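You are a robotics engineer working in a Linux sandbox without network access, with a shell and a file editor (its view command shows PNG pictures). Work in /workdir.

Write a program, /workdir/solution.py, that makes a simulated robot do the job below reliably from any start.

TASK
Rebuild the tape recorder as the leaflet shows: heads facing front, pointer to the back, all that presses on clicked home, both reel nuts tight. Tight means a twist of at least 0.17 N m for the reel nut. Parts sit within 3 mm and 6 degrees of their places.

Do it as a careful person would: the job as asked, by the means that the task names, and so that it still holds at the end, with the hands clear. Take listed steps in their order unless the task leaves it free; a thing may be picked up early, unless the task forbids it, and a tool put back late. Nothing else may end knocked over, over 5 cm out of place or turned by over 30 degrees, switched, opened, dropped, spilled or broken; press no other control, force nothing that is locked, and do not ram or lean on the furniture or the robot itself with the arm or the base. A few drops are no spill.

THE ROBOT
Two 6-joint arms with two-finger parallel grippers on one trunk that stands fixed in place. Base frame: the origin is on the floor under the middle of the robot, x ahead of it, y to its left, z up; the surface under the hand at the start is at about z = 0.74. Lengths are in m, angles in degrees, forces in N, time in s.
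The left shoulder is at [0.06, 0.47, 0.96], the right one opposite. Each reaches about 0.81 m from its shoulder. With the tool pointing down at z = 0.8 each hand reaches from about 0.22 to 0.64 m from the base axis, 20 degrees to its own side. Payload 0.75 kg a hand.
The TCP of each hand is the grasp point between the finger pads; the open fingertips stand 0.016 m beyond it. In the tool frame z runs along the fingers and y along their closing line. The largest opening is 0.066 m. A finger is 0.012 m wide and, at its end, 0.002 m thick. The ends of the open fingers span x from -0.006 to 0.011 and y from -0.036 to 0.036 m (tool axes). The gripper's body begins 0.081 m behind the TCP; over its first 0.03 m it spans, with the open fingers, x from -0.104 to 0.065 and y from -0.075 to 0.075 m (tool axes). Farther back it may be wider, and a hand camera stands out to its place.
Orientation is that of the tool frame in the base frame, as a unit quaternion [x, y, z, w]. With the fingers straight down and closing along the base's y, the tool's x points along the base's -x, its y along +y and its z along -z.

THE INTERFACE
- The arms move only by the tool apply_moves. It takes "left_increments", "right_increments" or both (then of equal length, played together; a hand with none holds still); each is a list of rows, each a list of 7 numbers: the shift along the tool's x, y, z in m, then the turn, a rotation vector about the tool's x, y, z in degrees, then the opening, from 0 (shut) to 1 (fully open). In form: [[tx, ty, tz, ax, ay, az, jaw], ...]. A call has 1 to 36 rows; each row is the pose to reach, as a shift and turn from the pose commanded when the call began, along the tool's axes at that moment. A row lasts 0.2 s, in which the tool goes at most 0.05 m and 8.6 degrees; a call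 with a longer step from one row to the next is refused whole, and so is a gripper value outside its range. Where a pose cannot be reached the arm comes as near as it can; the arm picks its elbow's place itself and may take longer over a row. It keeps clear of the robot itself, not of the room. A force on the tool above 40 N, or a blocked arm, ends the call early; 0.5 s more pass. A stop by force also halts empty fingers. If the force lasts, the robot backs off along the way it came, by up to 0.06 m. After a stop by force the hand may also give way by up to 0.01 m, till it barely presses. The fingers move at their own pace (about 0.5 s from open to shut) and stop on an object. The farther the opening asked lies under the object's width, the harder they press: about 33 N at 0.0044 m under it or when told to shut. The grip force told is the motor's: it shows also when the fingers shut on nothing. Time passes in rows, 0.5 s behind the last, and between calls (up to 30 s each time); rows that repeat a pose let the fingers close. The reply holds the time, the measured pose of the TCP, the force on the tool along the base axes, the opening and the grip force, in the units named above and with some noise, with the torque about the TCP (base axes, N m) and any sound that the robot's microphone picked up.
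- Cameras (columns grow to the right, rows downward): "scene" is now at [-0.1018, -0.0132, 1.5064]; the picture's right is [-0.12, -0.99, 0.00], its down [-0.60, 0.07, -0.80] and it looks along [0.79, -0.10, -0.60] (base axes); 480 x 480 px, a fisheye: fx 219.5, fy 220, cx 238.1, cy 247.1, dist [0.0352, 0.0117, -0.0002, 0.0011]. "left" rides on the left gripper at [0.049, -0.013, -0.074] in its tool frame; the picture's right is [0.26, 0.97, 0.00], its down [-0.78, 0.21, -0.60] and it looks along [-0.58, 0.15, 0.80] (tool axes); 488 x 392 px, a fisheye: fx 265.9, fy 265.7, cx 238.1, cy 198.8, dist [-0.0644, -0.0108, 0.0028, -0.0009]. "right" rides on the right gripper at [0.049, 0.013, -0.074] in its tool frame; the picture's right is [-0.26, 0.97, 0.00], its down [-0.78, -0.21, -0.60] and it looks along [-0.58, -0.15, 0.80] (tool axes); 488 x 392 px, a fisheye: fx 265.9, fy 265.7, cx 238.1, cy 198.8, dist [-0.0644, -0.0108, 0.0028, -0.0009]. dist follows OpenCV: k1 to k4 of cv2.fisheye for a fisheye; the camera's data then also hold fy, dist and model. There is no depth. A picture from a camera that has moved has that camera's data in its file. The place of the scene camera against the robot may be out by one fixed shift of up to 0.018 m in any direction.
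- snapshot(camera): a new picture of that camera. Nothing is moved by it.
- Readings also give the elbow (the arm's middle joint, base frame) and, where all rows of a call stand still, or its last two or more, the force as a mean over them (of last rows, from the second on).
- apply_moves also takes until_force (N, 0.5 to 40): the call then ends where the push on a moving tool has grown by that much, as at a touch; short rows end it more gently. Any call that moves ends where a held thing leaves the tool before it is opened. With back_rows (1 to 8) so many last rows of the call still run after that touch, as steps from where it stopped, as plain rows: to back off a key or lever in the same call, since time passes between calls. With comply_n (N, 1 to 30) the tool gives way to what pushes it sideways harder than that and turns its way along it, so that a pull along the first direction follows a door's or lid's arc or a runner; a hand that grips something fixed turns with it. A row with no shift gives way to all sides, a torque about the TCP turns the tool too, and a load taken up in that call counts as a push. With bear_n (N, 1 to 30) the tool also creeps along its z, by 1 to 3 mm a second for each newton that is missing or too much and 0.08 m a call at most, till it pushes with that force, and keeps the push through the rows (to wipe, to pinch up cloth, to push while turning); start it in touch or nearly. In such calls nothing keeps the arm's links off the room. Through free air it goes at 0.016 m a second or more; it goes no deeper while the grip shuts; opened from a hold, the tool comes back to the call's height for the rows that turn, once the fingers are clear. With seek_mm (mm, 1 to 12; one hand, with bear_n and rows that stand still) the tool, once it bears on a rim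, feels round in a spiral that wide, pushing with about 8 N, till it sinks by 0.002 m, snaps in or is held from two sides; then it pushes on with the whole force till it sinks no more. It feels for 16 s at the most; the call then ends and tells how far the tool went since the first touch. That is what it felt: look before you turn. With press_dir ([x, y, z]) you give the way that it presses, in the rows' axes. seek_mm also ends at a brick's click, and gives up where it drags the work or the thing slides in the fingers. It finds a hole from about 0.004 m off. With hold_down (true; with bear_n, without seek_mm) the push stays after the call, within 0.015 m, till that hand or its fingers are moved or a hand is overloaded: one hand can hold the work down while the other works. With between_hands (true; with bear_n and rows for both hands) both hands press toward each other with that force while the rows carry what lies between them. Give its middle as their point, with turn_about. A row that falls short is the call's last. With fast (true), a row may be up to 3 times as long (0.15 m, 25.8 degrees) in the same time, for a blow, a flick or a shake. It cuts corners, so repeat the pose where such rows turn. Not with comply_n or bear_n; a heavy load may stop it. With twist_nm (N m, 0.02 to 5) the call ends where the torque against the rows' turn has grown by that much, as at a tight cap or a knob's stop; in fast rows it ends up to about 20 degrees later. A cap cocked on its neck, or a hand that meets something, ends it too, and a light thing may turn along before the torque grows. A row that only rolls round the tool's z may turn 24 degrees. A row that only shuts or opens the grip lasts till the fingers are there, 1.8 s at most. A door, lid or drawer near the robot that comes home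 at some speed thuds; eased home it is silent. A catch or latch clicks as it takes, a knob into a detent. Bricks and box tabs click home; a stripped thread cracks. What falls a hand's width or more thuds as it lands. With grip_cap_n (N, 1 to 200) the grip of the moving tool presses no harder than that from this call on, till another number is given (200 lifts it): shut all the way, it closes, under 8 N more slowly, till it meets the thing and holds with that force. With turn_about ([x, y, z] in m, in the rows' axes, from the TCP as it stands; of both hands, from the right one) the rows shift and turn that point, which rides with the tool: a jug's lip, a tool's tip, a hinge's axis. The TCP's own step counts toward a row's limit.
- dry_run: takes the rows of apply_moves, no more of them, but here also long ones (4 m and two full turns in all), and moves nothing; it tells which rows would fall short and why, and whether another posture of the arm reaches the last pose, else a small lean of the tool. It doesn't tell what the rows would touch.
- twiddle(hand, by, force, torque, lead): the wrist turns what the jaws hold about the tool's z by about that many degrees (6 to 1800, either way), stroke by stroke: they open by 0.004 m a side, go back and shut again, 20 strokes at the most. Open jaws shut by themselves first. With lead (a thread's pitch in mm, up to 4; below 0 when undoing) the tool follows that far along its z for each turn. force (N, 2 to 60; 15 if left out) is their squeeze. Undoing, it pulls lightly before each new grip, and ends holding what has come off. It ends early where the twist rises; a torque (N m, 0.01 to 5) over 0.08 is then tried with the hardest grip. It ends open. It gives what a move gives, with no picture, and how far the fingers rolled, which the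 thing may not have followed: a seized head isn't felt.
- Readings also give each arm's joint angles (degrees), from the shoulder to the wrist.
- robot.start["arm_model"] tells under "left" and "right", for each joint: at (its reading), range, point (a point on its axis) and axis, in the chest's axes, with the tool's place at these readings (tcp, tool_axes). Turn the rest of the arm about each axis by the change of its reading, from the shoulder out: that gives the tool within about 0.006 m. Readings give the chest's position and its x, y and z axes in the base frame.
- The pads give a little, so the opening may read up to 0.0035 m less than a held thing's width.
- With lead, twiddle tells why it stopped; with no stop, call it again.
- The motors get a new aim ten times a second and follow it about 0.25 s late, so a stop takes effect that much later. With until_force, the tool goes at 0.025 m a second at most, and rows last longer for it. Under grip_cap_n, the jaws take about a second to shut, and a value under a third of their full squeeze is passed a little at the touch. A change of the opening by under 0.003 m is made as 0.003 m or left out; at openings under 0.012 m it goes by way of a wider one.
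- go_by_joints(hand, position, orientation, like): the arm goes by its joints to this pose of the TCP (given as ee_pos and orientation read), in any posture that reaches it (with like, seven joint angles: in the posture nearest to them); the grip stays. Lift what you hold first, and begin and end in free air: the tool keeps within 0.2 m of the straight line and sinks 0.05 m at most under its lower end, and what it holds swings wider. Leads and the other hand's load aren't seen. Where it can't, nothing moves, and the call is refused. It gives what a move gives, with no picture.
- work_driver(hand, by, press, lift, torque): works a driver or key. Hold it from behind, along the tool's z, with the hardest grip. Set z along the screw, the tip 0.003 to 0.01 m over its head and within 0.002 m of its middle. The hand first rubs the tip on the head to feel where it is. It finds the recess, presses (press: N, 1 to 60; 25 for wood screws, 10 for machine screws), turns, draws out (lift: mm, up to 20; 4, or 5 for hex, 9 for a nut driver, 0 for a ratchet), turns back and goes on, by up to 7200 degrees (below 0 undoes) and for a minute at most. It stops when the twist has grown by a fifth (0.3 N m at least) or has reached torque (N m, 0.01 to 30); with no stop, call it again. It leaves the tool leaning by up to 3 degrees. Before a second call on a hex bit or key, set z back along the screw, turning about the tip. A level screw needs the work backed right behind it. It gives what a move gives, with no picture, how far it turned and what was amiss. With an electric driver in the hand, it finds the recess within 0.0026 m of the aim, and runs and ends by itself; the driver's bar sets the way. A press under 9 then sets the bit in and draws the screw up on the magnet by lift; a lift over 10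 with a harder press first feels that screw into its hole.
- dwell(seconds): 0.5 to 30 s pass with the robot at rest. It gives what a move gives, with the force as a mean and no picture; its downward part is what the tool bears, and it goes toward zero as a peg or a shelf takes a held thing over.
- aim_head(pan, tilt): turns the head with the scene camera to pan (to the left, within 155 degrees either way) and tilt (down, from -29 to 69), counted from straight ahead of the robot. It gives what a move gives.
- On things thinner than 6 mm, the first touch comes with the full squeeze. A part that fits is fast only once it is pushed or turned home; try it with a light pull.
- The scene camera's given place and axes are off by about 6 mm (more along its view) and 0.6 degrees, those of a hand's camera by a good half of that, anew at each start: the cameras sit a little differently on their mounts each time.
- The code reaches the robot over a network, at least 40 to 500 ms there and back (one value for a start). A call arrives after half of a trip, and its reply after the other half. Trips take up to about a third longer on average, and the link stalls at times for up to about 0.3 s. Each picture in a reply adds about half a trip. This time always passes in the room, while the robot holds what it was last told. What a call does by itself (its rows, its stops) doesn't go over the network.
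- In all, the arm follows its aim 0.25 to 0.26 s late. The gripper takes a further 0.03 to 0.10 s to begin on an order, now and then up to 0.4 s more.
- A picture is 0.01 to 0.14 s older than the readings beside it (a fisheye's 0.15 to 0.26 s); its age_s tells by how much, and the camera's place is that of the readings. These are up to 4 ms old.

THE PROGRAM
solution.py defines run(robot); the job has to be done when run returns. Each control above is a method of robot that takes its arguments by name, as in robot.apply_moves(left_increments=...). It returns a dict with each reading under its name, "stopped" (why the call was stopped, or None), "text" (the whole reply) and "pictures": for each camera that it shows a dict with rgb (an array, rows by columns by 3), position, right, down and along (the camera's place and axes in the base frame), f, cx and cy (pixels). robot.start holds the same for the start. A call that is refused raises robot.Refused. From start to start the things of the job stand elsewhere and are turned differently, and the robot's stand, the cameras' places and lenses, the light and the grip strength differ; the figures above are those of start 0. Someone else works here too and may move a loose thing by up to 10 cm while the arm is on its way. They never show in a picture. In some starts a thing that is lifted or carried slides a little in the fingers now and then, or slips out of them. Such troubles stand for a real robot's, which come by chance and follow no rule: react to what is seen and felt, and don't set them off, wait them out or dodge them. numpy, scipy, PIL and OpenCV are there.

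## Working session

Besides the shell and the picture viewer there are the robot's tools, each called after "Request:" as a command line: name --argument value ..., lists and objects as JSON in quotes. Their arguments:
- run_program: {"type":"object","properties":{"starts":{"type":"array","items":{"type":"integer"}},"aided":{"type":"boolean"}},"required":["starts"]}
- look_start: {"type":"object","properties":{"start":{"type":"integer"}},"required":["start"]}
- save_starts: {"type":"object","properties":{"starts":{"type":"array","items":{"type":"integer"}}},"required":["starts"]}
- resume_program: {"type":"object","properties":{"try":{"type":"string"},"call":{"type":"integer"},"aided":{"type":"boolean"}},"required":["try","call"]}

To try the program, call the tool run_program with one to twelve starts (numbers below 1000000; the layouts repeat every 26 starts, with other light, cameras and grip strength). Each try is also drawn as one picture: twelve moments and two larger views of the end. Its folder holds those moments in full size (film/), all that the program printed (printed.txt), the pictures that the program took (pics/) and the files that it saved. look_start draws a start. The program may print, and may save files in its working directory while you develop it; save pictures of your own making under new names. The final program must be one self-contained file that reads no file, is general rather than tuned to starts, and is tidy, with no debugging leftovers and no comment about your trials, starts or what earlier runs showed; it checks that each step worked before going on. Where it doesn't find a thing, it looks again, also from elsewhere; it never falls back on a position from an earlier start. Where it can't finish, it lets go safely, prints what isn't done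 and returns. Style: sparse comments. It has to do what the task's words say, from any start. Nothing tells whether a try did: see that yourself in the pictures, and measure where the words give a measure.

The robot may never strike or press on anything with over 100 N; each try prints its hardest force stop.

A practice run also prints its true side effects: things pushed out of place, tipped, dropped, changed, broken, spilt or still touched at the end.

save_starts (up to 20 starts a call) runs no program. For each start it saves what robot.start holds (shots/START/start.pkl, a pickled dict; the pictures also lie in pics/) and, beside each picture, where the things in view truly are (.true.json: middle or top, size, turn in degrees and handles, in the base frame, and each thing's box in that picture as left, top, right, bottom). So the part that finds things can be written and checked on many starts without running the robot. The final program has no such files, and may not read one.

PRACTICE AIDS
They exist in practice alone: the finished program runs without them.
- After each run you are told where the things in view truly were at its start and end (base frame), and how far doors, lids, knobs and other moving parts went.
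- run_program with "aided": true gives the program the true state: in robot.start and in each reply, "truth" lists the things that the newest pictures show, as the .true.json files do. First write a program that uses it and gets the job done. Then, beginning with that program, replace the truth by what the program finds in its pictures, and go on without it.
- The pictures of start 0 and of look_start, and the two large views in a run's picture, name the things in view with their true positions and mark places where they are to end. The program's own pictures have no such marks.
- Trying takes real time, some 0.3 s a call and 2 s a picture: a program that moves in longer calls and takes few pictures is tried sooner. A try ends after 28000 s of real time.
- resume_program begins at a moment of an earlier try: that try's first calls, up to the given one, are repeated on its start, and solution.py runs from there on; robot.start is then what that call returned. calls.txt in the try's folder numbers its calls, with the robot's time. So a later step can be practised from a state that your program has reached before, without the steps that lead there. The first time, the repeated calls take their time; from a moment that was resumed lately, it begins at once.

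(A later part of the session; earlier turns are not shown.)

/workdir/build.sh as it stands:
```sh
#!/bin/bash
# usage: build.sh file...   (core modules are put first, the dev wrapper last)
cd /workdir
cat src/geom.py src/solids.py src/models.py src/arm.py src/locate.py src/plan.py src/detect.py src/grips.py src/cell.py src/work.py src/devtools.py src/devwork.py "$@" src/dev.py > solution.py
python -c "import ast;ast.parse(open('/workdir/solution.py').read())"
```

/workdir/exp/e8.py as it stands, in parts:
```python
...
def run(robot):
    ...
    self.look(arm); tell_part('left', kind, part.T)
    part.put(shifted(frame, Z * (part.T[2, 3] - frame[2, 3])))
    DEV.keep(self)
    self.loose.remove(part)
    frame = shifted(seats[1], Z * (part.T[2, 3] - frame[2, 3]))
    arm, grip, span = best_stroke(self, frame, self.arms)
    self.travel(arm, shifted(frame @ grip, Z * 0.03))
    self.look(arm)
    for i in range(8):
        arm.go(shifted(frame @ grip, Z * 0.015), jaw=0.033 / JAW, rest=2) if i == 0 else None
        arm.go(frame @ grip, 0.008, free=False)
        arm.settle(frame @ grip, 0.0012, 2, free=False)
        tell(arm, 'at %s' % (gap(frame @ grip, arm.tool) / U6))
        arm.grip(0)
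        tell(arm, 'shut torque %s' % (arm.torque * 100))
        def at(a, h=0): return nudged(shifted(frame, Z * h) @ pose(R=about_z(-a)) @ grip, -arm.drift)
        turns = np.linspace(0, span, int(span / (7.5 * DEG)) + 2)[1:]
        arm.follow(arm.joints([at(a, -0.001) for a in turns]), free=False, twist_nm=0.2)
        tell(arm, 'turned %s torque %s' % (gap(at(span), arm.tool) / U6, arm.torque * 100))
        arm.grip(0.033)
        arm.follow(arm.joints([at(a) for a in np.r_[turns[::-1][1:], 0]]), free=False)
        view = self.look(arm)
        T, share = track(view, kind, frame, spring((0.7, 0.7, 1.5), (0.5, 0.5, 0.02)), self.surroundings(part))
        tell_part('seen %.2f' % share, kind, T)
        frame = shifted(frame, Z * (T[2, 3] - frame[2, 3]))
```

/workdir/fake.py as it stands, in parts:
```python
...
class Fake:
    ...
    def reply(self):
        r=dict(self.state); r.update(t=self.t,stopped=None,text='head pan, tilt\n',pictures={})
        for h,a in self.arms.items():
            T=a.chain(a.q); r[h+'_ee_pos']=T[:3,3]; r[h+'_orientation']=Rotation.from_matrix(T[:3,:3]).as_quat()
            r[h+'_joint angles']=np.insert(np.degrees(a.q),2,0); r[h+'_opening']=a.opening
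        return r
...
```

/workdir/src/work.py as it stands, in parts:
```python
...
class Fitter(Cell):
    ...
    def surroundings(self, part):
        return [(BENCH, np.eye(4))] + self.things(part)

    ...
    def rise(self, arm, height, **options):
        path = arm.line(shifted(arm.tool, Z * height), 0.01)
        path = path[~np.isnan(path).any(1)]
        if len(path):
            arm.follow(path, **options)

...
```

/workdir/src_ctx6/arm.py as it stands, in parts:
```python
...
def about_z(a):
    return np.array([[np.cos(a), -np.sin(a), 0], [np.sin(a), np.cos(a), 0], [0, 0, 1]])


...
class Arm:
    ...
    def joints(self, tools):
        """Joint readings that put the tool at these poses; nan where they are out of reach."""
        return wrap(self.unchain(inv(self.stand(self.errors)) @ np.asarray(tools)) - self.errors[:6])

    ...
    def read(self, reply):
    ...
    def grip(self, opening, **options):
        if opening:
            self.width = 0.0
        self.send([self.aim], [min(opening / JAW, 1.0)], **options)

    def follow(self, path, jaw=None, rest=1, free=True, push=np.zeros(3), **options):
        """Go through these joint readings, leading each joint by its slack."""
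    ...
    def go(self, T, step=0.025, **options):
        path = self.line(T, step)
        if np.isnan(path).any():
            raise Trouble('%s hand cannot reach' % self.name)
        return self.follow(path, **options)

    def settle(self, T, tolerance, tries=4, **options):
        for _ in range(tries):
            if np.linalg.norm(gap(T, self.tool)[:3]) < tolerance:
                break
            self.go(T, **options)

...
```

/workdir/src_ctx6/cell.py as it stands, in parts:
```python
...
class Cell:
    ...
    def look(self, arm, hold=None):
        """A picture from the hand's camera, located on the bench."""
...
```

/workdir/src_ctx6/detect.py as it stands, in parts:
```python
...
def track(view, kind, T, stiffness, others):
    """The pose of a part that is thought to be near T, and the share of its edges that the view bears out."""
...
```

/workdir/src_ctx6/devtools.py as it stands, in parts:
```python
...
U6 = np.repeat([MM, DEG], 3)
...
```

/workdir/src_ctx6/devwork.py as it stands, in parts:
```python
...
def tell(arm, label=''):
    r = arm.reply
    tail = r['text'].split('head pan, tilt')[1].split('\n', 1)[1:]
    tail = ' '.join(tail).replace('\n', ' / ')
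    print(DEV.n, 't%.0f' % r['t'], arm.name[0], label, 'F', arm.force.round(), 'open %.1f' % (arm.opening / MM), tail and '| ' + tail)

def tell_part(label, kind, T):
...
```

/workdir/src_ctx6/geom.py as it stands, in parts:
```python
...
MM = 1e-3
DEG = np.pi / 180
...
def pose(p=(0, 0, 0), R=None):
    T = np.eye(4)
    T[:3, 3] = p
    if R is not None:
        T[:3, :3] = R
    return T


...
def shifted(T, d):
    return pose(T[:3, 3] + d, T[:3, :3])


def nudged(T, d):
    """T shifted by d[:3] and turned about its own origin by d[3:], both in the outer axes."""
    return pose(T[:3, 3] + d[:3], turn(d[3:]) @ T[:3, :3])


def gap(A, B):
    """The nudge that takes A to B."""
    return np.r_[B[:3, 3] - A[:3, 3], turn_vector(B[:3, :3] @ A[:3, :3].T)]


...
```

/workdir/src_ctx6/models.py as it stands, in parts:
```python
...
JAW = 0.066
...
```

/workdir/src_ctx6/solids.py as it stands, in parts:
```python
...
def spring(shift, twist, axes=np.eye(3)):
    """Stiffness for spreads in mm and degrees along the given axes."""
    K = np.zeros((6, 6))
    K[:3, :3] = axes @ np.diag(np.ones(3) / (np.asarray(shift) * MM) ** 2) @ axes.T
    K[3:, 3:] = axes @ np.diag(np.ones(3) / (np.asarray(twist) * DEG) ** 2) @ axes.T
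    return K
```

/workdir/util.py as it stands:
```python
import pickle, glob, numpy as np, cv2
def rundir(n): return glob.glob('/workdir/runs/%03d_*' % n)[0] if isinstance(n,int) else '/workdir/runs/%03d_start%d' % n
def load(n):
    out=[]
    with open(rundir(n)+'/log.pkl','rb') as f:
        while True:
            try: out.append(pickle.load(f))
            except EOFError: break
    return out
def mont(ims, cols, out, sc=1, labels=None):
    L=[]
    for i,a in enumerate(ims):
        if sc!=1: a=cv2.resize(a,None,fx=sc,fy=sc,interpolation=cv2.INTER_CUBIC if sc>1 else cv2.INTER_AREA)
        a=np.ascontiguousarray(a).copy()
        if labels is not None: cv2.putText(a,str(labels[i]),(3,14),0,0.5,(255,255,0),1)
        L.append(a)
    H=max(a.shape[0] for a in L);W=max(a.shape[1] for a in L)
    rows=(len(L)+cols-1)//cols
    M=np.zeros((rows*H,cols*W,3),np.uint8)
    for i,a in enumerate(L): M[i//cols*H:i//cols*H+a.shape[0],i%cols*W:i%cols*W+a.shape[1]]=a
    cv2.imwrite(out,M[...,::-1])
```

```bash
cd /workdir && cut -c1-260 runs/012_start54/out.txt; ls runs/012_start54/pics | head -50
```

```text
1 t427 r travel miss [ 0.3  0.3  0.9  0.3 -0.1 -0.2] F [-5. -4.  2.] open 65.9 
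2 look r sup 0.85 corr [ 1.2 -0.3  1.5 -0.3  0.1 -0.2]
3 t432 r travel miss [ 1.3 -1.2  1.2 -0.1 -0.1 -0. ] F [-9. -3.  2.] open 65.9 
4 look r sup 0.89 corr [ 0.1 -0.3 -0.6  0.3 -0.1  0.1]
      found 4055 lead 0.24 nut at [-128.6 -277.2    7. ] yaw -3 tilt 0 TRUE off [ 0.1  0.2 -0.3] yaw -4 tilt 0
   plan nut cost 1.1 right SEAT w 24 [-129 -277    9] hd 23 lean -25 -> [ 52 -68 101] hd -120 lean -25 
5 t446 r travel miss [-1.7  0.4 -1.5  0.   0.1  0. ] F [ 5.  3. -3.] open 65.9 
6 look r sup 0.94 corr [ 0.1  0.5  0.2 -0.2  0.1 -0.1]
      sighted 0.57 [-0.2  0.1 -0.3 -0.  -0.  -0. ] nut at [-128.8 -277.1    6.6] yaw -3 tilt 0 TRUE off [0.3 0.1 0.1] yaw -4 tilt 0
8 t449 r at the grasp [-0.4 -0.2  0.5] F [-1.  0.  3.] open 35.2 
9 t450 r shut F [-2. -1.  5.] open 23.7 
12 look r sup 0.95 corr [-0.1  0.1 -0.1  0.1  0.1  0.1]
      refit 0.68 [-0.9 -0.5  1.1  0.1 -0.1  0.1]
stroke right [ 52 -68 101] hd 80 lean +35 span 80.0 cost 1.304890315357436
13 t460 r travel miss [ 1.7  0.4  7.3  0.5 -0.5 -0.2] F [-7. -6.  1.] open 23.7 
14 look r sup 0.89 corr [-1.4 -0.6  1.   0.3 -0.2 -0. ]
      refit 0.69 [ 0.1  0.1 -0.4  0.2  0.   0.2]
      over nut at [ 53.5 -69.3 130.7] yaw -147 tilt 1 TRUE off [ 0.  -0.7 -0. ] yaw -148 tilt 1
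18 t465 r peck nut aim [0. 0.] landed [-0.5  1.3 -4.8] F [-6. -4.  2.] open 23.7 
19 look r sup 0.87 corr [ 0.7  0.1 -2.1 -0.1  0.3 -0. ]
      pecked nut at [ 52.1 -68.5 103.4] yaw -147 tilt 0 TRUE off [0.4 0.5 2.3] yaw -149 tilt 0
21 t468 r let go F [ 1.  1. -1.] open 30.7 
24 look r sup 0.89 corr [-0.7  0.1  0.8  0.  -0.3  0.1]
      left nut at [ 51.8 -66.9 103.4] yaw -147 tilt 0 TRUE off [ 0.7 -1.1  2.3] yaw -149 tilt 0
stroke right [ 52 -68 105] hd 80 lean +35 span 80.0 cost 1.3338440529335003
26 t479 r travel miss [-1.8 -0.2 -0.6 -0.3  0.3  0. ] F [ 5.  3. -2.] open 65.9 
27 look r sup 0.76 corr [ 2.4 -0.7  0.5 -0.2 -0.  -0. ]
29 t482 r at [ 0.1  0.7 -0.6  0.3 -0.1  0.3] F [2. 1. 5.] open 32.6 
30 t483 r shut torque [ -8. -10.  -6.] F [ 0. -0.  3.] open 22.6 
31 t486 r turned [ 2.8 -0.4 -0.8  0.8  0.   0.3] torque [15. -4. 11.] F [ -8. -11.  -0.] open 22.2 
34 look r sup 0.69 corr [ 0.2  0.3  0.1 -0.2  0.2 -0.1]
      seen 0.79 nut at [ 52.7 -67.5 105.4] yaw -0 tilt 1 TRUE off [-0.2 -0.5  0.3] yaw 133 tilt 0
36 t493 r at [ 0.8  0.1 -0.1  0.  -0.   0.2] F [ 4.  3. -3.] open 33.3 
37 t494 r shut torque [10. -9. -1.] F [ 2.  1. -1.] open 22.9 
38 t497 r turned [ 2.5 -0.2 -0.2  0.5  0.2 -0.2] torque [18. -8. 13.] F [ -8. -11.   1.] open 22.6 
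41 look r sup 0.69 corr [ 0.2  0.2  0.1 -0.  -0.   0. ]
      seen 0.75 nut at [ 52.7 -67.8 105.3] yaw -0 tilt 1 TRUE off [-0.2 -0.2 -0.6] yaw 47 tilt 0
44 t504 r at [ 0.7 -1.1  0.8 -0.2  0.1  0. ] F [ 3.  0. -3.] open 33.3 
45 t505 r shut torque [-20.   3.  -6.] F [ 8.  5. -1.] open 23.3 
46 t509 r turned [ 1.5  0.5  1.   0.5  0.1 -0.2] torque [13. -8. 11.] F [-10. -12.   2.] open 23.3 
49 look r sup 0.67 corr [ 0.1  0.1 -0.1 -0.   0.   0. ]
      seen 0.74 nut at [ 52.8 -67.4 104.8] yaw -0 tilt 1 TRUE off [-0.3 -0.6 -0.1] yaw -37 tilt 0
50 t514 r at [ 0.  -0.3 -0.5  0.1 -0.3  0.1] F [-14. -10.   0.] open 33.3 
51 t515 r shut torque [  9. -27.  -6.] F [-13.  -8.  -0.] open 23.7 
52 t519 r turned [ 1.5  0.2 -0.9  0.4  0.1 -0.3] torque [20. -2. 13.] F [ -8. -11.   0.] open 23.7 
55 look r sup 0.68 corr [-0.1 -0.7  0.  -0.2 -0.  -0.4]
      seen 0.72 nut at [ 52.9 -67.4 104.5] yaw -0 tilt 1 TRUE off [-0.4 -0.6  0.2] yaw -122 tilt 0
56 t524 r at [-0.1  0.2 -1.1  0.1 -0.  -0.1] F [-13.  -8.   1.] open 33.7 
57 t525 r shut torque [ 3. -9. -6.] F [-11.  -7.   0.] open 23.7 
58 t528 r turned [ 3.4 -1.5 -1.4  0.4  0.  -0.4] torque [24. -9. 14.] F [ -8. -11.   1.] open 23.7 
61 look r sup 0.68 corr [-0.4  0.4 -0.5  0.2  0.2  0.2]
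      seen 0.71 nut at [ 52.9 -67.3 104.3] yaw -0 tilt 1 TRUE off [-0.4 -0.7  0.4] yaw 154 tilt 0
63 t535 r at [ 0.3 -0.  -0.8 -0.   0.1 -0.1] F [13.  7. -2.] open 32.9 
64 t536 r shut torque [ 25. -28. -16.] F [ 0.  1. -3.] open 23.7 
65 t540 r turned [ 1.9 -0.  -0.7  0.6  0.4 -0.4] torque [ 9.  0. 13.] F [-7. -9.  0.] open 23.7 
68 look r sup 0.69 corr [ 0.3  0.2  0.5 -0.  -0.1  0.1]
      seen 0.76 nut at [ 52.8 -67.7 104.3] yaw -0 tilt 1 TRUE off [-0.3 -0.3  0.4] yaw 73 tilt 0
71 t547 r at [-0.3 -0.2 -1.4 -0.2  0.1  0.1] F [14.  8. -2.] open 32.6 
72 t548 r shut torque [ 15. -20.  -8.] F [ 7.  5. -2.] open 22.9 
73 t551 r turned [ 0.5  0.5 -1.4  0.5  0.4  0.2] torque [-1. -1. 14.] F [ -9. -11.   1.] open 22.2 
76 look r sup 0.69 corr [ 0.  -0.1  0.2 -0.  -0.1 -0.1]
      seen 0.73 nut at [ 52.7 -67.6 104.1] yaw -0 tilt 1 TRUE off [-0.2 -0.4 -0.4] yaw -2 tilt 0
77 t556 r at [-0.1 -0.5 -0.4 -0.2  0.1 -0.1] F [-13.  -9.   1.] open 33.3 
78 t557 r shut torque [-5.  5.  6.] F [-11.  -7.   0.] open 22.6 
79 t560 r turned [ 1.   0.1 -0.1  0.6 -0.   0.2] torque [15. 10. 13.] F [ -7. -10.   1.] open 22.2 
82 look r sup 0.68 corr [ 0.5 -0.6  0.2 -0.2 -0.1 -0.2]
      seen 0.74 nut at [ 52.9 -67.5 103.7] yaw -0 tilt 1 TRUE off [-0.4 -0.5 -0. ] yaw -88 tilt 0
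233_right.json
233_right.png
235_right.json
235_right.png
238_right.json
238_right.png
244_right.json
244_right.png
246_right.json
246_right.png
251_right.json
251_right.png
257_right.json
257_right.png
260_right.json
260_right.png
267_right.json
267_right.png
275_right.json
275_right.png
283_right.json
283_right.png
289_right.json
289_right.png
296_right.json
296_right.png
303_right.json
303_right.png
312_right.json
312_right.png
318_right.json
318_right.png
```

```bash
cd /workdir && tail -5 runs/012_start54/calls.txt | cut -c1-200; sed -n '220,226p' runs/012_start54/calls.txt | cut -c1-200; ls runs/012_start54; python - <<'E'
from util import *
L=load((12,54))
for n,name,kw,res in L:
    if n in (30,31,32) and name=='apply_moves': print(n, res['text'][-700:]); print([k for k in res])
E
```

```text
276 557.3 s apply_moves
277 560.3 s apply_moves
278 561.3 s apply_moves
279 564.3 s apply_moves
280 564.4 s snapshot
220 469.0 s apply_moves
221 470.2 s apply_moves
222 470.3 s snapshot
223 478.3 s apply_moves
224 479.1 s apply_moves
225 479.2 s snapshot
226 480.7 s apply_moves
calls.txt
film
film.png
keep_24.pkl
log.pkl
out.txt
pics
printed.txt
solution.py
30 .01, 0.0, -0.01]
left_opening: 0.0659
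left_gripper_force: 0.0
left_joint angles: [7.5, -17.5, 0.0, 124.5, -2.0, 73.9, 5.9]
left_elbow: [0.027, 0.4741, 1.264]
right_ee_pos: [0.5787, -0.0455, 0.869]
right_orientation: [-0.625, 0.718, 0.178, 0.251]
right_wrist_force: [-3.9, -2.5, 2.9]
right_mean force: [0.15, -0.13, 2.97]
right_torque: [-0.08, -0.1, -0.06]
right_opening: 0.0226
right_gripper_force: 32.8
right_joint angles: [32.3, 57.1, 0.0, 40.9, 28.7, 58.0, -60.1]
right_elbow: [0.2999, -0.3182, 1.073]
right joints allow a turn about the tool's z of: [230.0, -110.0]
chest position: [0.0, 0.0002, 0.9601]
chest axes: [[1.0, 0.0, 0.0], [0.0, 1.0, 0.0], [0.0, 0.0, 1.0]]
head pan, tilt: [17.1, 67.3]
['stopped', 'text', 't', 'left_ee_pos', 'left_orientation', 'left_wrist_force', 'left_mean force', 'left_torque', 'left_opening', 'left_gripper_force', 'left_joint angles', 'left_elbow', 'right_ee_pos', 'right_orientation', 'right_wrist_force', 'right_mean force', 'right_torque', 'right_opening', 'right_gripper_force', 'right_joint angles', 'right_elbow', "right joints allow a turn about the tool's z of", 'chest position', 'chest axes', 'head pan, tilt', 'truth', 'pictures']
31 0.4, 0.4]
left_torque: [-0.04, 0.01, -0.01]
left_opening: 0.0659
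left_gripper_force: 0.2
left_joint angles: [7.5, -17.5, 0.0, 124.5, -1.9, 73.9, 5.9]
left_elbow: [0.027, 0.4741, 1.264]
right_ee_pos: [0.5721, -0.0372, 0.8704]
right_orientation: [-0.029, 0.95, 0.008, 0.311]
right_wrist_force: [-8.4, -11.1, -0.4]
right_torque: [0.15, -0.04, 0.11]
right_opening: 0.0222
right_gripper_force: 32.9
right_joint angles: [47.2, 56.9, 0.0, 41.3, -29.1, 57.7, 54.3]
right_elbow: [0.2529, -0.262, 1.0739]
right joints allow a turn about the tool's z of: [120.0, -230.0]
chest position: [0.0001, 0.0002, 0.9601]
chest axes: [[1.0, 0.0, -0.0001], [0.0, 1.0, 0.0], [0.0001, 0.0, 1.0]]
head pan, tilt: [17.1, 67.3]
['stopped', 'text', 't', 'left_ee_pos', 'left_orientation', 'left_wrist_force', 'left_torque', 'left_opening', 'left_gripper_force', 'left_joint angles', 'left_elbow', 'right_ee_pos', 'right_orientation', 'right_wrist_force', 'right_torque', 'right_opening', 'right_gripper_force', 'right_joint angles', 'right_elbow', "right joints allow a turn about the tool's z of", 'chest position', 'chest axes', 'head pan, tilt', 'truth', 'pictures']
32 .01, 0.03, -0.05]
left_opening: 0.0659
left_gripper_force: 0.1
left_joint angles: [7.5, -17.5, 0.0, 124.5, -1.9, 73.9, 5.9]
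left_elbow: [0.027, 0.4741, 1.264]
right_ee_pos: [0.5704, -0.0355, 0.8708]
right_orientation: [-0.028, 0.95, 0.008, 0.312]
right_wrist_force: [-1.3, -2.8, 0.8]
right_mean force: [-3.37, -4.98, 0.58]
right_torque: [0.05, 0.01, 0.08]
right_opening: 0.0333
right_gripper_force: 0.1
right_joint angles: [47.5, 56.9, 0.0, 41.2, -29.4, 57.8, 54.8]
right_elbow: [0.2521, -0.2611, 1.0742]
right joints allow a turn about the tool's z of: [120.0, -230.0]
chest position: [0.0, 0.0002, 0.9601]
chest axes: [[1.0, 0.0, 0.0], [0.0, 1.0, 0.0], [0.0, 0.0, 1.0]]
head pan, tilt: [17.1, 67.3]
['stopped', 'text', 't', 'left_ee_pos', 'left_orientation', 'left_wrist_force', 'left_mean force', 'left_torque', 'left_opening', 'left_gripper_force', 'left_joint angles', 'left_elbow', 'right_ee_pos', 'right_orientation', 'right_wrist_force', 'right_mean force', 'right_torque', 'right_opening', 'right_gripper_force', 'right_joint angles', 'right_elbow', "right joints allow a turn about the tool's z of", 'chest position', 'chest axes', 'head pan, tilt', 'truth', 'pictures']
```

View /workdir/runs/012_start54/pics/318_right.png

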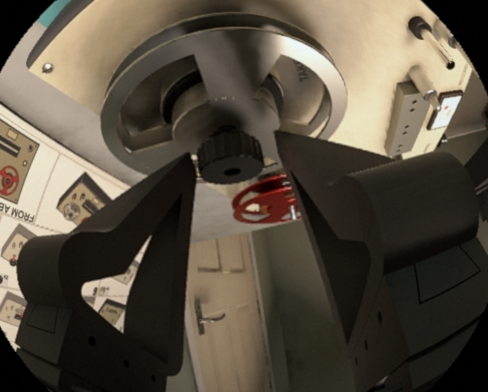

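```bash
cd /workdir && python - <<'E'
s=open('exp/e8.py').read()
s=s[:s.index("    for i in range(8):")]
s+='''    def at(a, h=0): return nudged(shifted(frame, Z * h) @ pose(R=about_z(-a)) @ grip, -arm.drift)
    turns = np.linspace(0, span, int(span / (7.5 * DEG)) + 2)
    arm.go(shifted(frame @ grip, Z * 0.015), jaw=0.033 / JAW, rest=2)
    arm.go(frame @ grip, 0.008, free=False)
    stops = 0
    for i in range(60):
        arm.settle(frame @ grip, 0.0015, 1, free=False)
        arm.grip(0)
        t0 = arm.torque[2]
        if stops < 2:
            done = arm.follow(arm.joints([at(a, -0.0005) for a in turns[1:]]), free=False, twist_nm=0.2)
            stops += not done
            tell(arm, 'stroke %d turned %s torque %.2f %s' % (i, gap(at(span), arm.tool) / U6, t0, arm.torque * 100))
            if not done: print(arm.reply['text'][:400])
        else:
            stops += 1
            for a in turns[1:]:
                arm.follow(arm.joints([at(a)]), free=False)
                tell(arm, 'bit %.0f %s torque %s' % (a / DEG, gap(at(a), arm.tool) / U6, arm.torque * 100))
        now = -gap(at(0), arm.tool)[5]
        arm.grip(0.033)
        back = np.linspace(now, 0, int(abs(now) / (7.5 * DEG)) + 2)[1:]
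        arm.follow(arm.joints([at(a) for a in back]), free=False)
        frame = shifted(frame, -Z * now / (2 * np.pi) * MM)
        if i % 5 == 4 or stops or frame[2, 3] < seats[1][2, 3] + 0.001:
            view = self.look(arm)
            T, share = track(view, kind, frame, spring((0.7, 0.7, 1.0), (0.5, 0.5, 0.02)), self.surroundings(part))
            tell_part('seen %.2f dz %.1f' % (share, (T[2, 3] - frame[2, 3]) / MM), kind, T)
            frame = shifted(frame, Z * (T[2, 3] - frame[2, 3]) * 0.7)
        if stops > 3: break
    self.rise(arm, 0.03, free=False)
'''
open('exp/e9.py','w').write(s)
E
./build.sh exp/e9.py
```

```text
(no output)
```

Request:
resume_program --try "010_start54" --call 198 --aided true

```text
start 54: the program ran to its end; ended at 762 s after 193 calls; force stops 0; side effects: none; picture: runs/013_start54/film.png
truly, at the start (base frame, m): guide roller middle [0.373, -0.125, 0.758], turned 89.0 degrees; guide roller middle [0.375, -0.308, 0.758], turned -63.0 degrees; rubber pinch roller middle [0.319, -0.187, 0.754], turned 98.0 degrees; reel platform middle [0.653, 0.237, 0.757], turned -86.0 degrees; reel platform middle [0.706, -0.148, 0.746], turned 137.0 degrees; red tape reel middle [0.593, 0.343, 0.765], turned -110.0 degrees; empty silver reel middle [0.593, -0.293, 0.765], turned -70.0 degrees; black erase head middle [0.472, 0.315, 0.766], turned -90.0 degrees; red record head middle [0.472, 0.277, 0.766], turned -90.0 degrees; blue play head middle [0.472, 0.353, 0.766], turned -90.0 degrees; head cover middle [0.374, 0.147, 0.758], turned 87.0 degrees; roller cap middle [0.318, 0.022, 0.747], turned 81.0 degrees; roller cap middle [0.303, -0.122, 0.745], turned 77.0 degrees; roller cap middle [0.492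, -0.332, 0.756], turned 25.0 degrees; speed knob middle [0.31, 0.268, 0.751], turned -99.0 degrees; reel nut middle [0.4, -0.184, 0.758], turned 97.0 degrees
truly, at the end (base frame, m): rubber pinch roller middle [0.319, -0.187, 0.754], turned 98.0 degrees; reel platform middle [0.579, 0.093, 0.827], turned -31.0 degrees; reel platform middle [0.579, -0.043, 0.827], turned 170.0 degrees; red tape reel middle [0.58, 0.093, 0.838], turned -45.0 degrees; empty silver reel middle [0.58, -0.042, 0.838], turned -81.0 degrees; blue play head middle [0.472, 0.353, 0.766], turned -90.0 degrees; head cover middle [0.374, 0.147, 0.758], turned 87.0 degrees; roller cap middle [0.318, 0.022, 0.747], turned 81.0 degrees; speed knob middle [0.31, 0.268, 0.751], turned -99.0 degrees; reel nut middle [0.579, -0.043, 0.851], turned 53.0 degrees; tape recorder deck middle [0.527, 0.025, 0.803], turned -90.0 degrees; teal job board middle [0.497, 0.025, 0.753], turned -90.0 degrees; tape recorder leaflet middle [0.889, 0.031, 0.873], turned -98.0 degrees
real 863 cpu 14 calls 193
```

```bash
cd /workdir; tail -n +24 runs/013_start54/out.txt | cut -c1-220
```

```text
      left nut at [ 51.7 -67.  104.9] yaw -151 tilt 0 TRUE off [ 0.8 -1.   0.8] yaw -155 tilt 0
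stroke right [ 52 -68 107] hd 80 lean +35 span 80.0 cost 1.3339172371614696
26 t479 r travel miss [-0.2  0.   2.8 -0.  -0.1  0.1] F [ 9.  7. -1.] open 65.9 
27 look r sup 0.80 corr [ 2.  -0.7  0.8  0.  -0.2 -0. ]
32 t487 r stroke 0 turned [ 0.9 -0.7 -2.8  0.5  0.2 -0. ] torque -0.20 [17. -2. 12.] F [ -9. -11.  -1.] open 22.9 
37 t496 r stroke 1 turned [ 1.1 -0.7 -2.   0.9 -0.2 -0.1] torque 0.00 [14. 11. 12.] F [ -8. -10.  -1.] open 22.2 
42 t505 r stroke 2 turned [ 0.6 -0.8 -1.7  0.9  0.1 -0. ] torque 0.05 [13. -1. 11.] F [ -8. -11.   1.] open 22.6 
47 t514 r stroke 3 turned [-0.2 -0.8 -1.9  0.7  0.1 -0.2] torque 0.05 [19. -6. 13.] F [ -9. -13.   0.] open 22.9 
52 t524 r stroke 4 turned [-0.1 -0.9 -1.8  0.7  0.2 -0.3] torque 0.00 [25.  4. 14.] F [-11. -12.   2.] open 23.7 
55 look r sup 0.68 corr [ 1.2  0.4  0.1 -0.4  0.3 -0. ]
      seen 0.71 dz 0.7 nut at [ 52.9 -67.7 104.4] yaw -0 tilt 1 TRUE off [-0.4 -0.3  0.3] yaw 152 tilt 0
58 t533 r stroke 5 turned [ 2.7 -0.5 -0.7  0.4 -0.  -0.1] torque 0.01 [13.  0. 12.] F [ -8. -10.   2.] open 23.7 
63 t543 r stroke 6 turned [ 1.  -0.3 -1.8  0.3  0.3  0. ] torque -0.11 [20.  3. 10.] F [-10. -12.   1.] open 22.2 
68 t552 r stroke 7 turned [ 2.  -0.4 -1.9  0.4  0.2  0.1] torque 0.07 [24.  8. 13.] F [-7. -9. -1.] open 22.2 
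73 t562 r stroke 8 turned [ 1.2 -0.4 -1.6  0.4  0.5 -0.4] torque -0.06 [31. -4. 16.] F [-10. -12.   1.] open 22.2 
78 t571 r stroke 9 turned [ 1.  -0.5 -1.5  0.4  0.4 -0.3] torque 0.03 [25. -3. 13.] F [ -9. -11.   0.] open 22.2 
81 look r sup 0.68 corr [-0.3  0.2 -0.2  0.1  0.  -0.1]
      seen 0.66 dz 0.1 nut at [ 52.8 -67.5 103.2] yaw -0 tilt 1 TRUE off [-0.3 -0.5  0.5] yaw 92 tilt 0
84 t581 r stroke 10 turned [ 1.5  0.1 -1.3  0.5  0.5 -0.3] torque -0.06 [16. -4. 12.] F [-7. -8.  0.] open 22.2 
89 t591 r stroke 11 turned [ 1.4  0.2 -0.9  0.4  0.5 -0.3] torque 0.02 [13.  1. 13.] F [-11. -13.   1.] open 22.2 
93 t599 r stroke 12 turned [ 1.4  0.1 -0.9  0.4  0.2 -0.1] torque -0.01 [12. -3. 11.] F [ -9. -11.   0.] open 22.6 
97 t607 r stroke 13 turned [ 1.2  0.3 -0.8  0.5  0.1  0.1] torque 0.10 [19. -2. 14.] F [ -8. -10.   0.] open 22.6 
102 t617 r stroke 14 turned [ 1.1  0.  -1.8  0.5  0.4 -0.3] torque -0.02 [29. -9. 11.] F [ -8. -12.  -1.] open 22.6 
105 look r sup 0.68 corr [ 0.3  0.  -0.  -0.   0.   0.1]
      seen 0.71 dz -0.1 nut at [ 52.8 -67.4 102. ] yaw -0 tilt 1 TRUE off [-0.3 -0.6 -0.3] yaw 3 tilt 0
108 t627 r stroke 15 turned [ 2.3  0.3 -1.1  0.6  0.4 -0.1] torque -0.01 [29. -2. 17.] F [ -6. -10.  -0.] open 22.6 
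113 t636 r stroke 16 turned [ 1.7  0.1 -1.6  0.4  0.2 -0.1] torque 0.06 [ 28. -22.  18.] F [ -7. -10.   0.] open 22.2 
118 t645 r stroke 17 turned [ 1.4  0.5 -0.3  0.2  0.4 -0.1] torque 0.07 [17. -1. 12.] F [-11. -12.   3.] open 22.2 
122 t654 r stroke 18 turned [ 1.4  0.3 -1.2  0.3  0.1 -0.2] torque -0.05 [ 18. -23.   8.] F [ -8. -12.  -1.] open 22.2 
126 t663 r stroke 19 turned [ 2.4  0.1 -1.   0.4  0.1  0.2] torque -0.07 [18.  1. 15.] F [ -8. -10.   0.] open 22.6 
129 look r sup 0.69 corr [ 0.2 -0.2  0.4 -0.1 -0.1 -0. ]
      seen 0.70 dz 0.1 nut at [ 52.7 -67.7 101. ] yaw -0 tilt 1 TRUE off [-0.2 -0.3 -0.3] yaw -88 tilt 0
132 t673 r stroke 20 turned [ 0.9 -0.3 -0.9  0.3  0.1 -0.1] torque 0.04 [17.  2.  7.] F [-10. -12.   2.] open 22.2 
137 t682 r stroke 21 turned [ 1.7 -0.3 -1.3  0.3  0.3 -0.1] torque -0.04 [14.  3. 12.] F [-4. -6.  0.] open 22.6 
142 t692 r stroke 22 turned [ 1.3 -0.1 -0.7  0.2  0.4 -0.4] torque -0.03 [ 3. 11.  9.] F [-3. -5.  2.] open 22.2 
146 t701 r stroke 23 turned [ 1.3 -0.4 -1.   0.4  0.3 -0.2] torque -0.02 [17.  4. 12.] F [ -9. -11.   1.] open 22.2 
151 t712 r stroke 24 turned [ 2.  -0.1 -1.9  0.1 -0.2  2.1] torque -0.09 [  0.   5. -43.] F [8. 9. 2.] open 22.2 | stopped in row 12 (right hand): the torque grew by the amount asked; the commanded pose is now the measur
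t: 712.1
left_ee_pos: [0.3092, 0.4436, 0.9766]
left_orientation: [0.018, 1.0, 0.017, -0.005]
left_wrist_force: [0.2, 0.4, -0.5]
left_torque: [-0.01, -0.03, 0.02]
left_opening: 0.0659
left_gripper_force: 0.0
left_joint angles: [7.5, -17.5, 0.0, 124.5, -1.9, 73.9, 5.9]
left_elbow: [0.027, 0.4741, 1.264]
right_ee_pos: [0.5699, -0.0372, 0.8661]
right_orientation: [-0.045, 0.948, 0.012, 0.316]
right_wr
154 look r sup 0.68 corr [ 0.1 -0.3 -0.4 -0.2  0.1 -0.2]
      seen 0.67 dz -0.0 nut at [ 52.7 -67.9  99.9] yaw -0 tilt 1 TRUE off [-0.2 -0.1 -0.2] yaw -176 tilt 0
157 t721 r stroke 25 turned [ 3.6 -4.1 -1.6 -0.4  0.2 31.7] torque 0.10 [-25.   9. -51.] F [6. 6. 3.] open 22.6 | stopped in row 9 (right hand): the torque grew by the amount asked; the commanded pose is now the measured
t: 721.1
left_ee_pos: [0.3092, 0.4437, 0.9766]
left_orientation: [0.018, 1.0, 0.017, -0.005]
left_wrist_force: [-0.2, 0.1, 0.7]
left_torque: [0.0, -0.03, -0.02]
left_opening: 0.0659
left_gripper_force: 0.1
left_joint angles: [7.5, -17.5, 0.0, 124.5, -1.9, 73.9, 5.9]
left_elbow: [0.027, 0.4741, 1.264]
right_ee_pos: [0.5713, -0.042, 0.8687]
right_orientation: [-0.286, 0.904, 0.082, 0.307]
right_wris
160 look r sup 0.69 corr [-0.5  0.3  0.5  0.3  0.   0.2]
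      seen 0.66 dz 0.0 nut at [ 52.8 -67.8  99.7] yaw -0 tilt 1 TRUE off [-0.3 -0.2 -0. ] yaw 165 tilt 0
163 t728 r bit 7 [ 1.7 -2.6 -2.4 -0.5  0.   1.2] torque [ 7. 16. 46.] F [17.  9. -3.] open 22.2 
164 t729 r bit 15 [ 1.3 -3.4 -2.4 -0.4 -0.2  1.4] torque [-4. 26. 58.] F [13.  7. -2.] open 22.6 
165 t730 r bit 22 [ 0.2 -4.2 -2.4 -0.7  0.3  1.4] torque [-13.  19.  52.] F [10.  4. -1.] open 22.9 
166 t731 r bit 29 [-0.9 -5.1 -2.7 -0.6  0.7  1.7] torque [-17.  37.  50.] F [6. 2. 2.] open 22.9 
167 t732 r bit 36 [-2.9 -5.3 -2.6 -0.9  1.4  1.3] torque [-21.  43.  26.] F [ 3. -0.  3.] open 22.2 
168 t733 r bit 44 [-3.6 -4.7 -2.7 -1.4  1.3  1.2] torque [16. 13. 52.] F [-19. -17.  11.] open 21.5 
169 t734 r bit 51 [-4.7 -4.  -2.8 -0.9  1.4  0.6] torque [-2.  5.  7.] F [-23. -20.   8.] open 21.8 
170 t735 r bit 58 [-3.6 -2.6 -2.8 -0.8  1.4  0.8] torque [12. 10. 22.] F [-20. -20.   7.] open 22.2 
171 t736 r bit 65 [-3.6 -1.6 -2.6 -0.6  1.1  0.9] torque [ 2.  6. 19.] F [-19. -16.   5.] open 22.2 
172 t737 r bit 73 [-4.1 -1.  -2.7 -0.5  0.9  0.9] torque [23. -5. 32.] F [-18. -17.   6.] open 22.2 
173 t738 r bit 80 [-4.2 -0.1 -2.6 -0.5  0.7  1.1] torque [11. 13. 32.] F [-15. -16.   3.] open 22.2 
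176 look r sup 0.69 corr [ 0.2  0.3 -0.3  0.  -0.1  0. ]
      seen 0.65 dz 0.1 nut at [ 52.7 -67.5  99.7] yaw -0 tilt 0 TRUE off [-0.2 -0.5  0. ] yaw 143 tilt 0
179 t745 r bit 7 [ 2.1 -1.6  1.1 -0.1 -0.7  0.9] torque [ 6. 10. 28.] F [14.  9. -2.] open 23.7 
180 t746 r bit 15 [ 1.7 -2.3  0.8  0.2 -0.3  1.1] torque [ 1. 10. 21.] F [11.  5.  0.] open 23.3 
181 t747 r bit 22 [ 1.3 -1.5  0.9  0.1  0.   0.8] torque [ -2.   5. -12.] F [13.  8. -0.] open 22.6 
182 t748 r bit 29 [ 1.  -2.   0.9 -0.1 -0.3  1.5] torque [ 8.  5. 38.] F [13.  7. -1.] open 22.2 
183 t749 r bit 36 [ 0.3 -2.4  1.  -0.3 -0.1  1.6] torque [-10.  13.  49.] F [10.  5.  0.] open 22.6 
184 t750 r bit 44 [-0.2 -2.3  0.3 -0.4  0.3  1.7] torque [ 4. -5. 38.] F [-15. -14.   5.] open 23.3 
185 t751 r bit 51 [-2.2 -2.4  0.5 -0.4  0.6  1.2] torque [ -5. -12.  14.] F [-17. -16.   7.] open 22.9 
186 t752 r bit 58 [-3.7 -1.8  0.8 -0.5  0.9  1.2] torque [15.  3. 30.] F [-20. -18.   8.] open 22.2 
187 t753 r bit 65 [-5.4 -1.2  1.  -0.5  0.6  1.4] torque [15. 10. 46.] F [-21. -19.   9.] open 21.5 
188 t755 r bit 73 [-6.5 -0.5  1.  -0.5  0.8  0.9] torque [ 3.  1. 12.] F [-22. -19.   8.] open 21.8 
189 t756 r bit 80 [-5.4  0.4  1.  -0.3  0.6  0.9] torque [11.  5. 23.] F [-17. -17.   6.] open 21.8 
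192 look r sup 0.70 corr [-0.2 -0.2 -0.1 -0.   0.   0.1]
      seen 0.64 dz 0.2 nut at [ 52.8 -67.6  99.6] yaw -0 tilt 0 TRUE off [-0.3 -0.4  0.1] yaw 143 tilt 0
```

```bash
cd /workdir
ls runs | grep -E "^01[01]" | tr '\n' ' '; python - <<'E'
from util import *
import glob,re
for d in sorted(glob.glob('runs/010_*')):
    st=int(d.split('start')[1]); g=[]; last=None
    try:
        L=load((10,st))
    except Exception as e: print(st,e); continue
    tr={}
    for n,name,kw,res in L:
        if isinstance(res,dict) and 'left_gripper_force' in res:
            g.append(max(res['left_gripper_force'],res['right_gripper_force']))
            for t in res.get('truth') or []:
                if 'head' in t['name'] and t['centre'][2]>.82 and t['centre'][2]<.85: tr[t['name']]=(n,t['centre'],round(t['yaw']),t['tilt'])
    print(st,'grip',max(g),tr)
E
```

```text
010_start0 010_start11 010_start13 010_start2 010_start26 010_start28 010_start37 010_start38 010_start52 010_start54 010_start55 010_start64 011_start54 0 grip 0.2 {}
11 grip 29.0 {'black erase head': (329, [0.475, 0.114, 0.834], -90, 1), 'red record head': (329, [0.475, 0.084, 0.834], -88, 4), 'blue play head': (329, [0.475, 0.054, 0.835], -90, 1), 'head cover': (329, [0.475, 0.083, 0.845], -90, 0)}
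13 grip 33.7 {'black erase head': (487, [0.475, 0.112, 0.834], -90, 1), 'blue play head': (468, [0.475, 0.053, 0.834], -91, 1), 'head cover': (517, [0.482, 0.077, 0.845], -90, 2)}
2 grip 33.8 {'black erase head': (243, [0.475, 0.063, 0.834], -90, 0), 'red record head': (189, [0.475, 0.032, 0.834], -90, 5), 'blue play head': (187, [0.475, 0.002, 0.834], -90, 2), 'head cover': (243, [0.475, 0.033, 0.845], -90, 0)}
26 grip 33.6 {}
28 grip 33.7 {}
37 grip 33.7 {}
38 grip 33.7 {}
52 grip 31.6 {}
54 grip 34.0 {}
55 grip 32.6 {}
64 grip 0.2 {}
```

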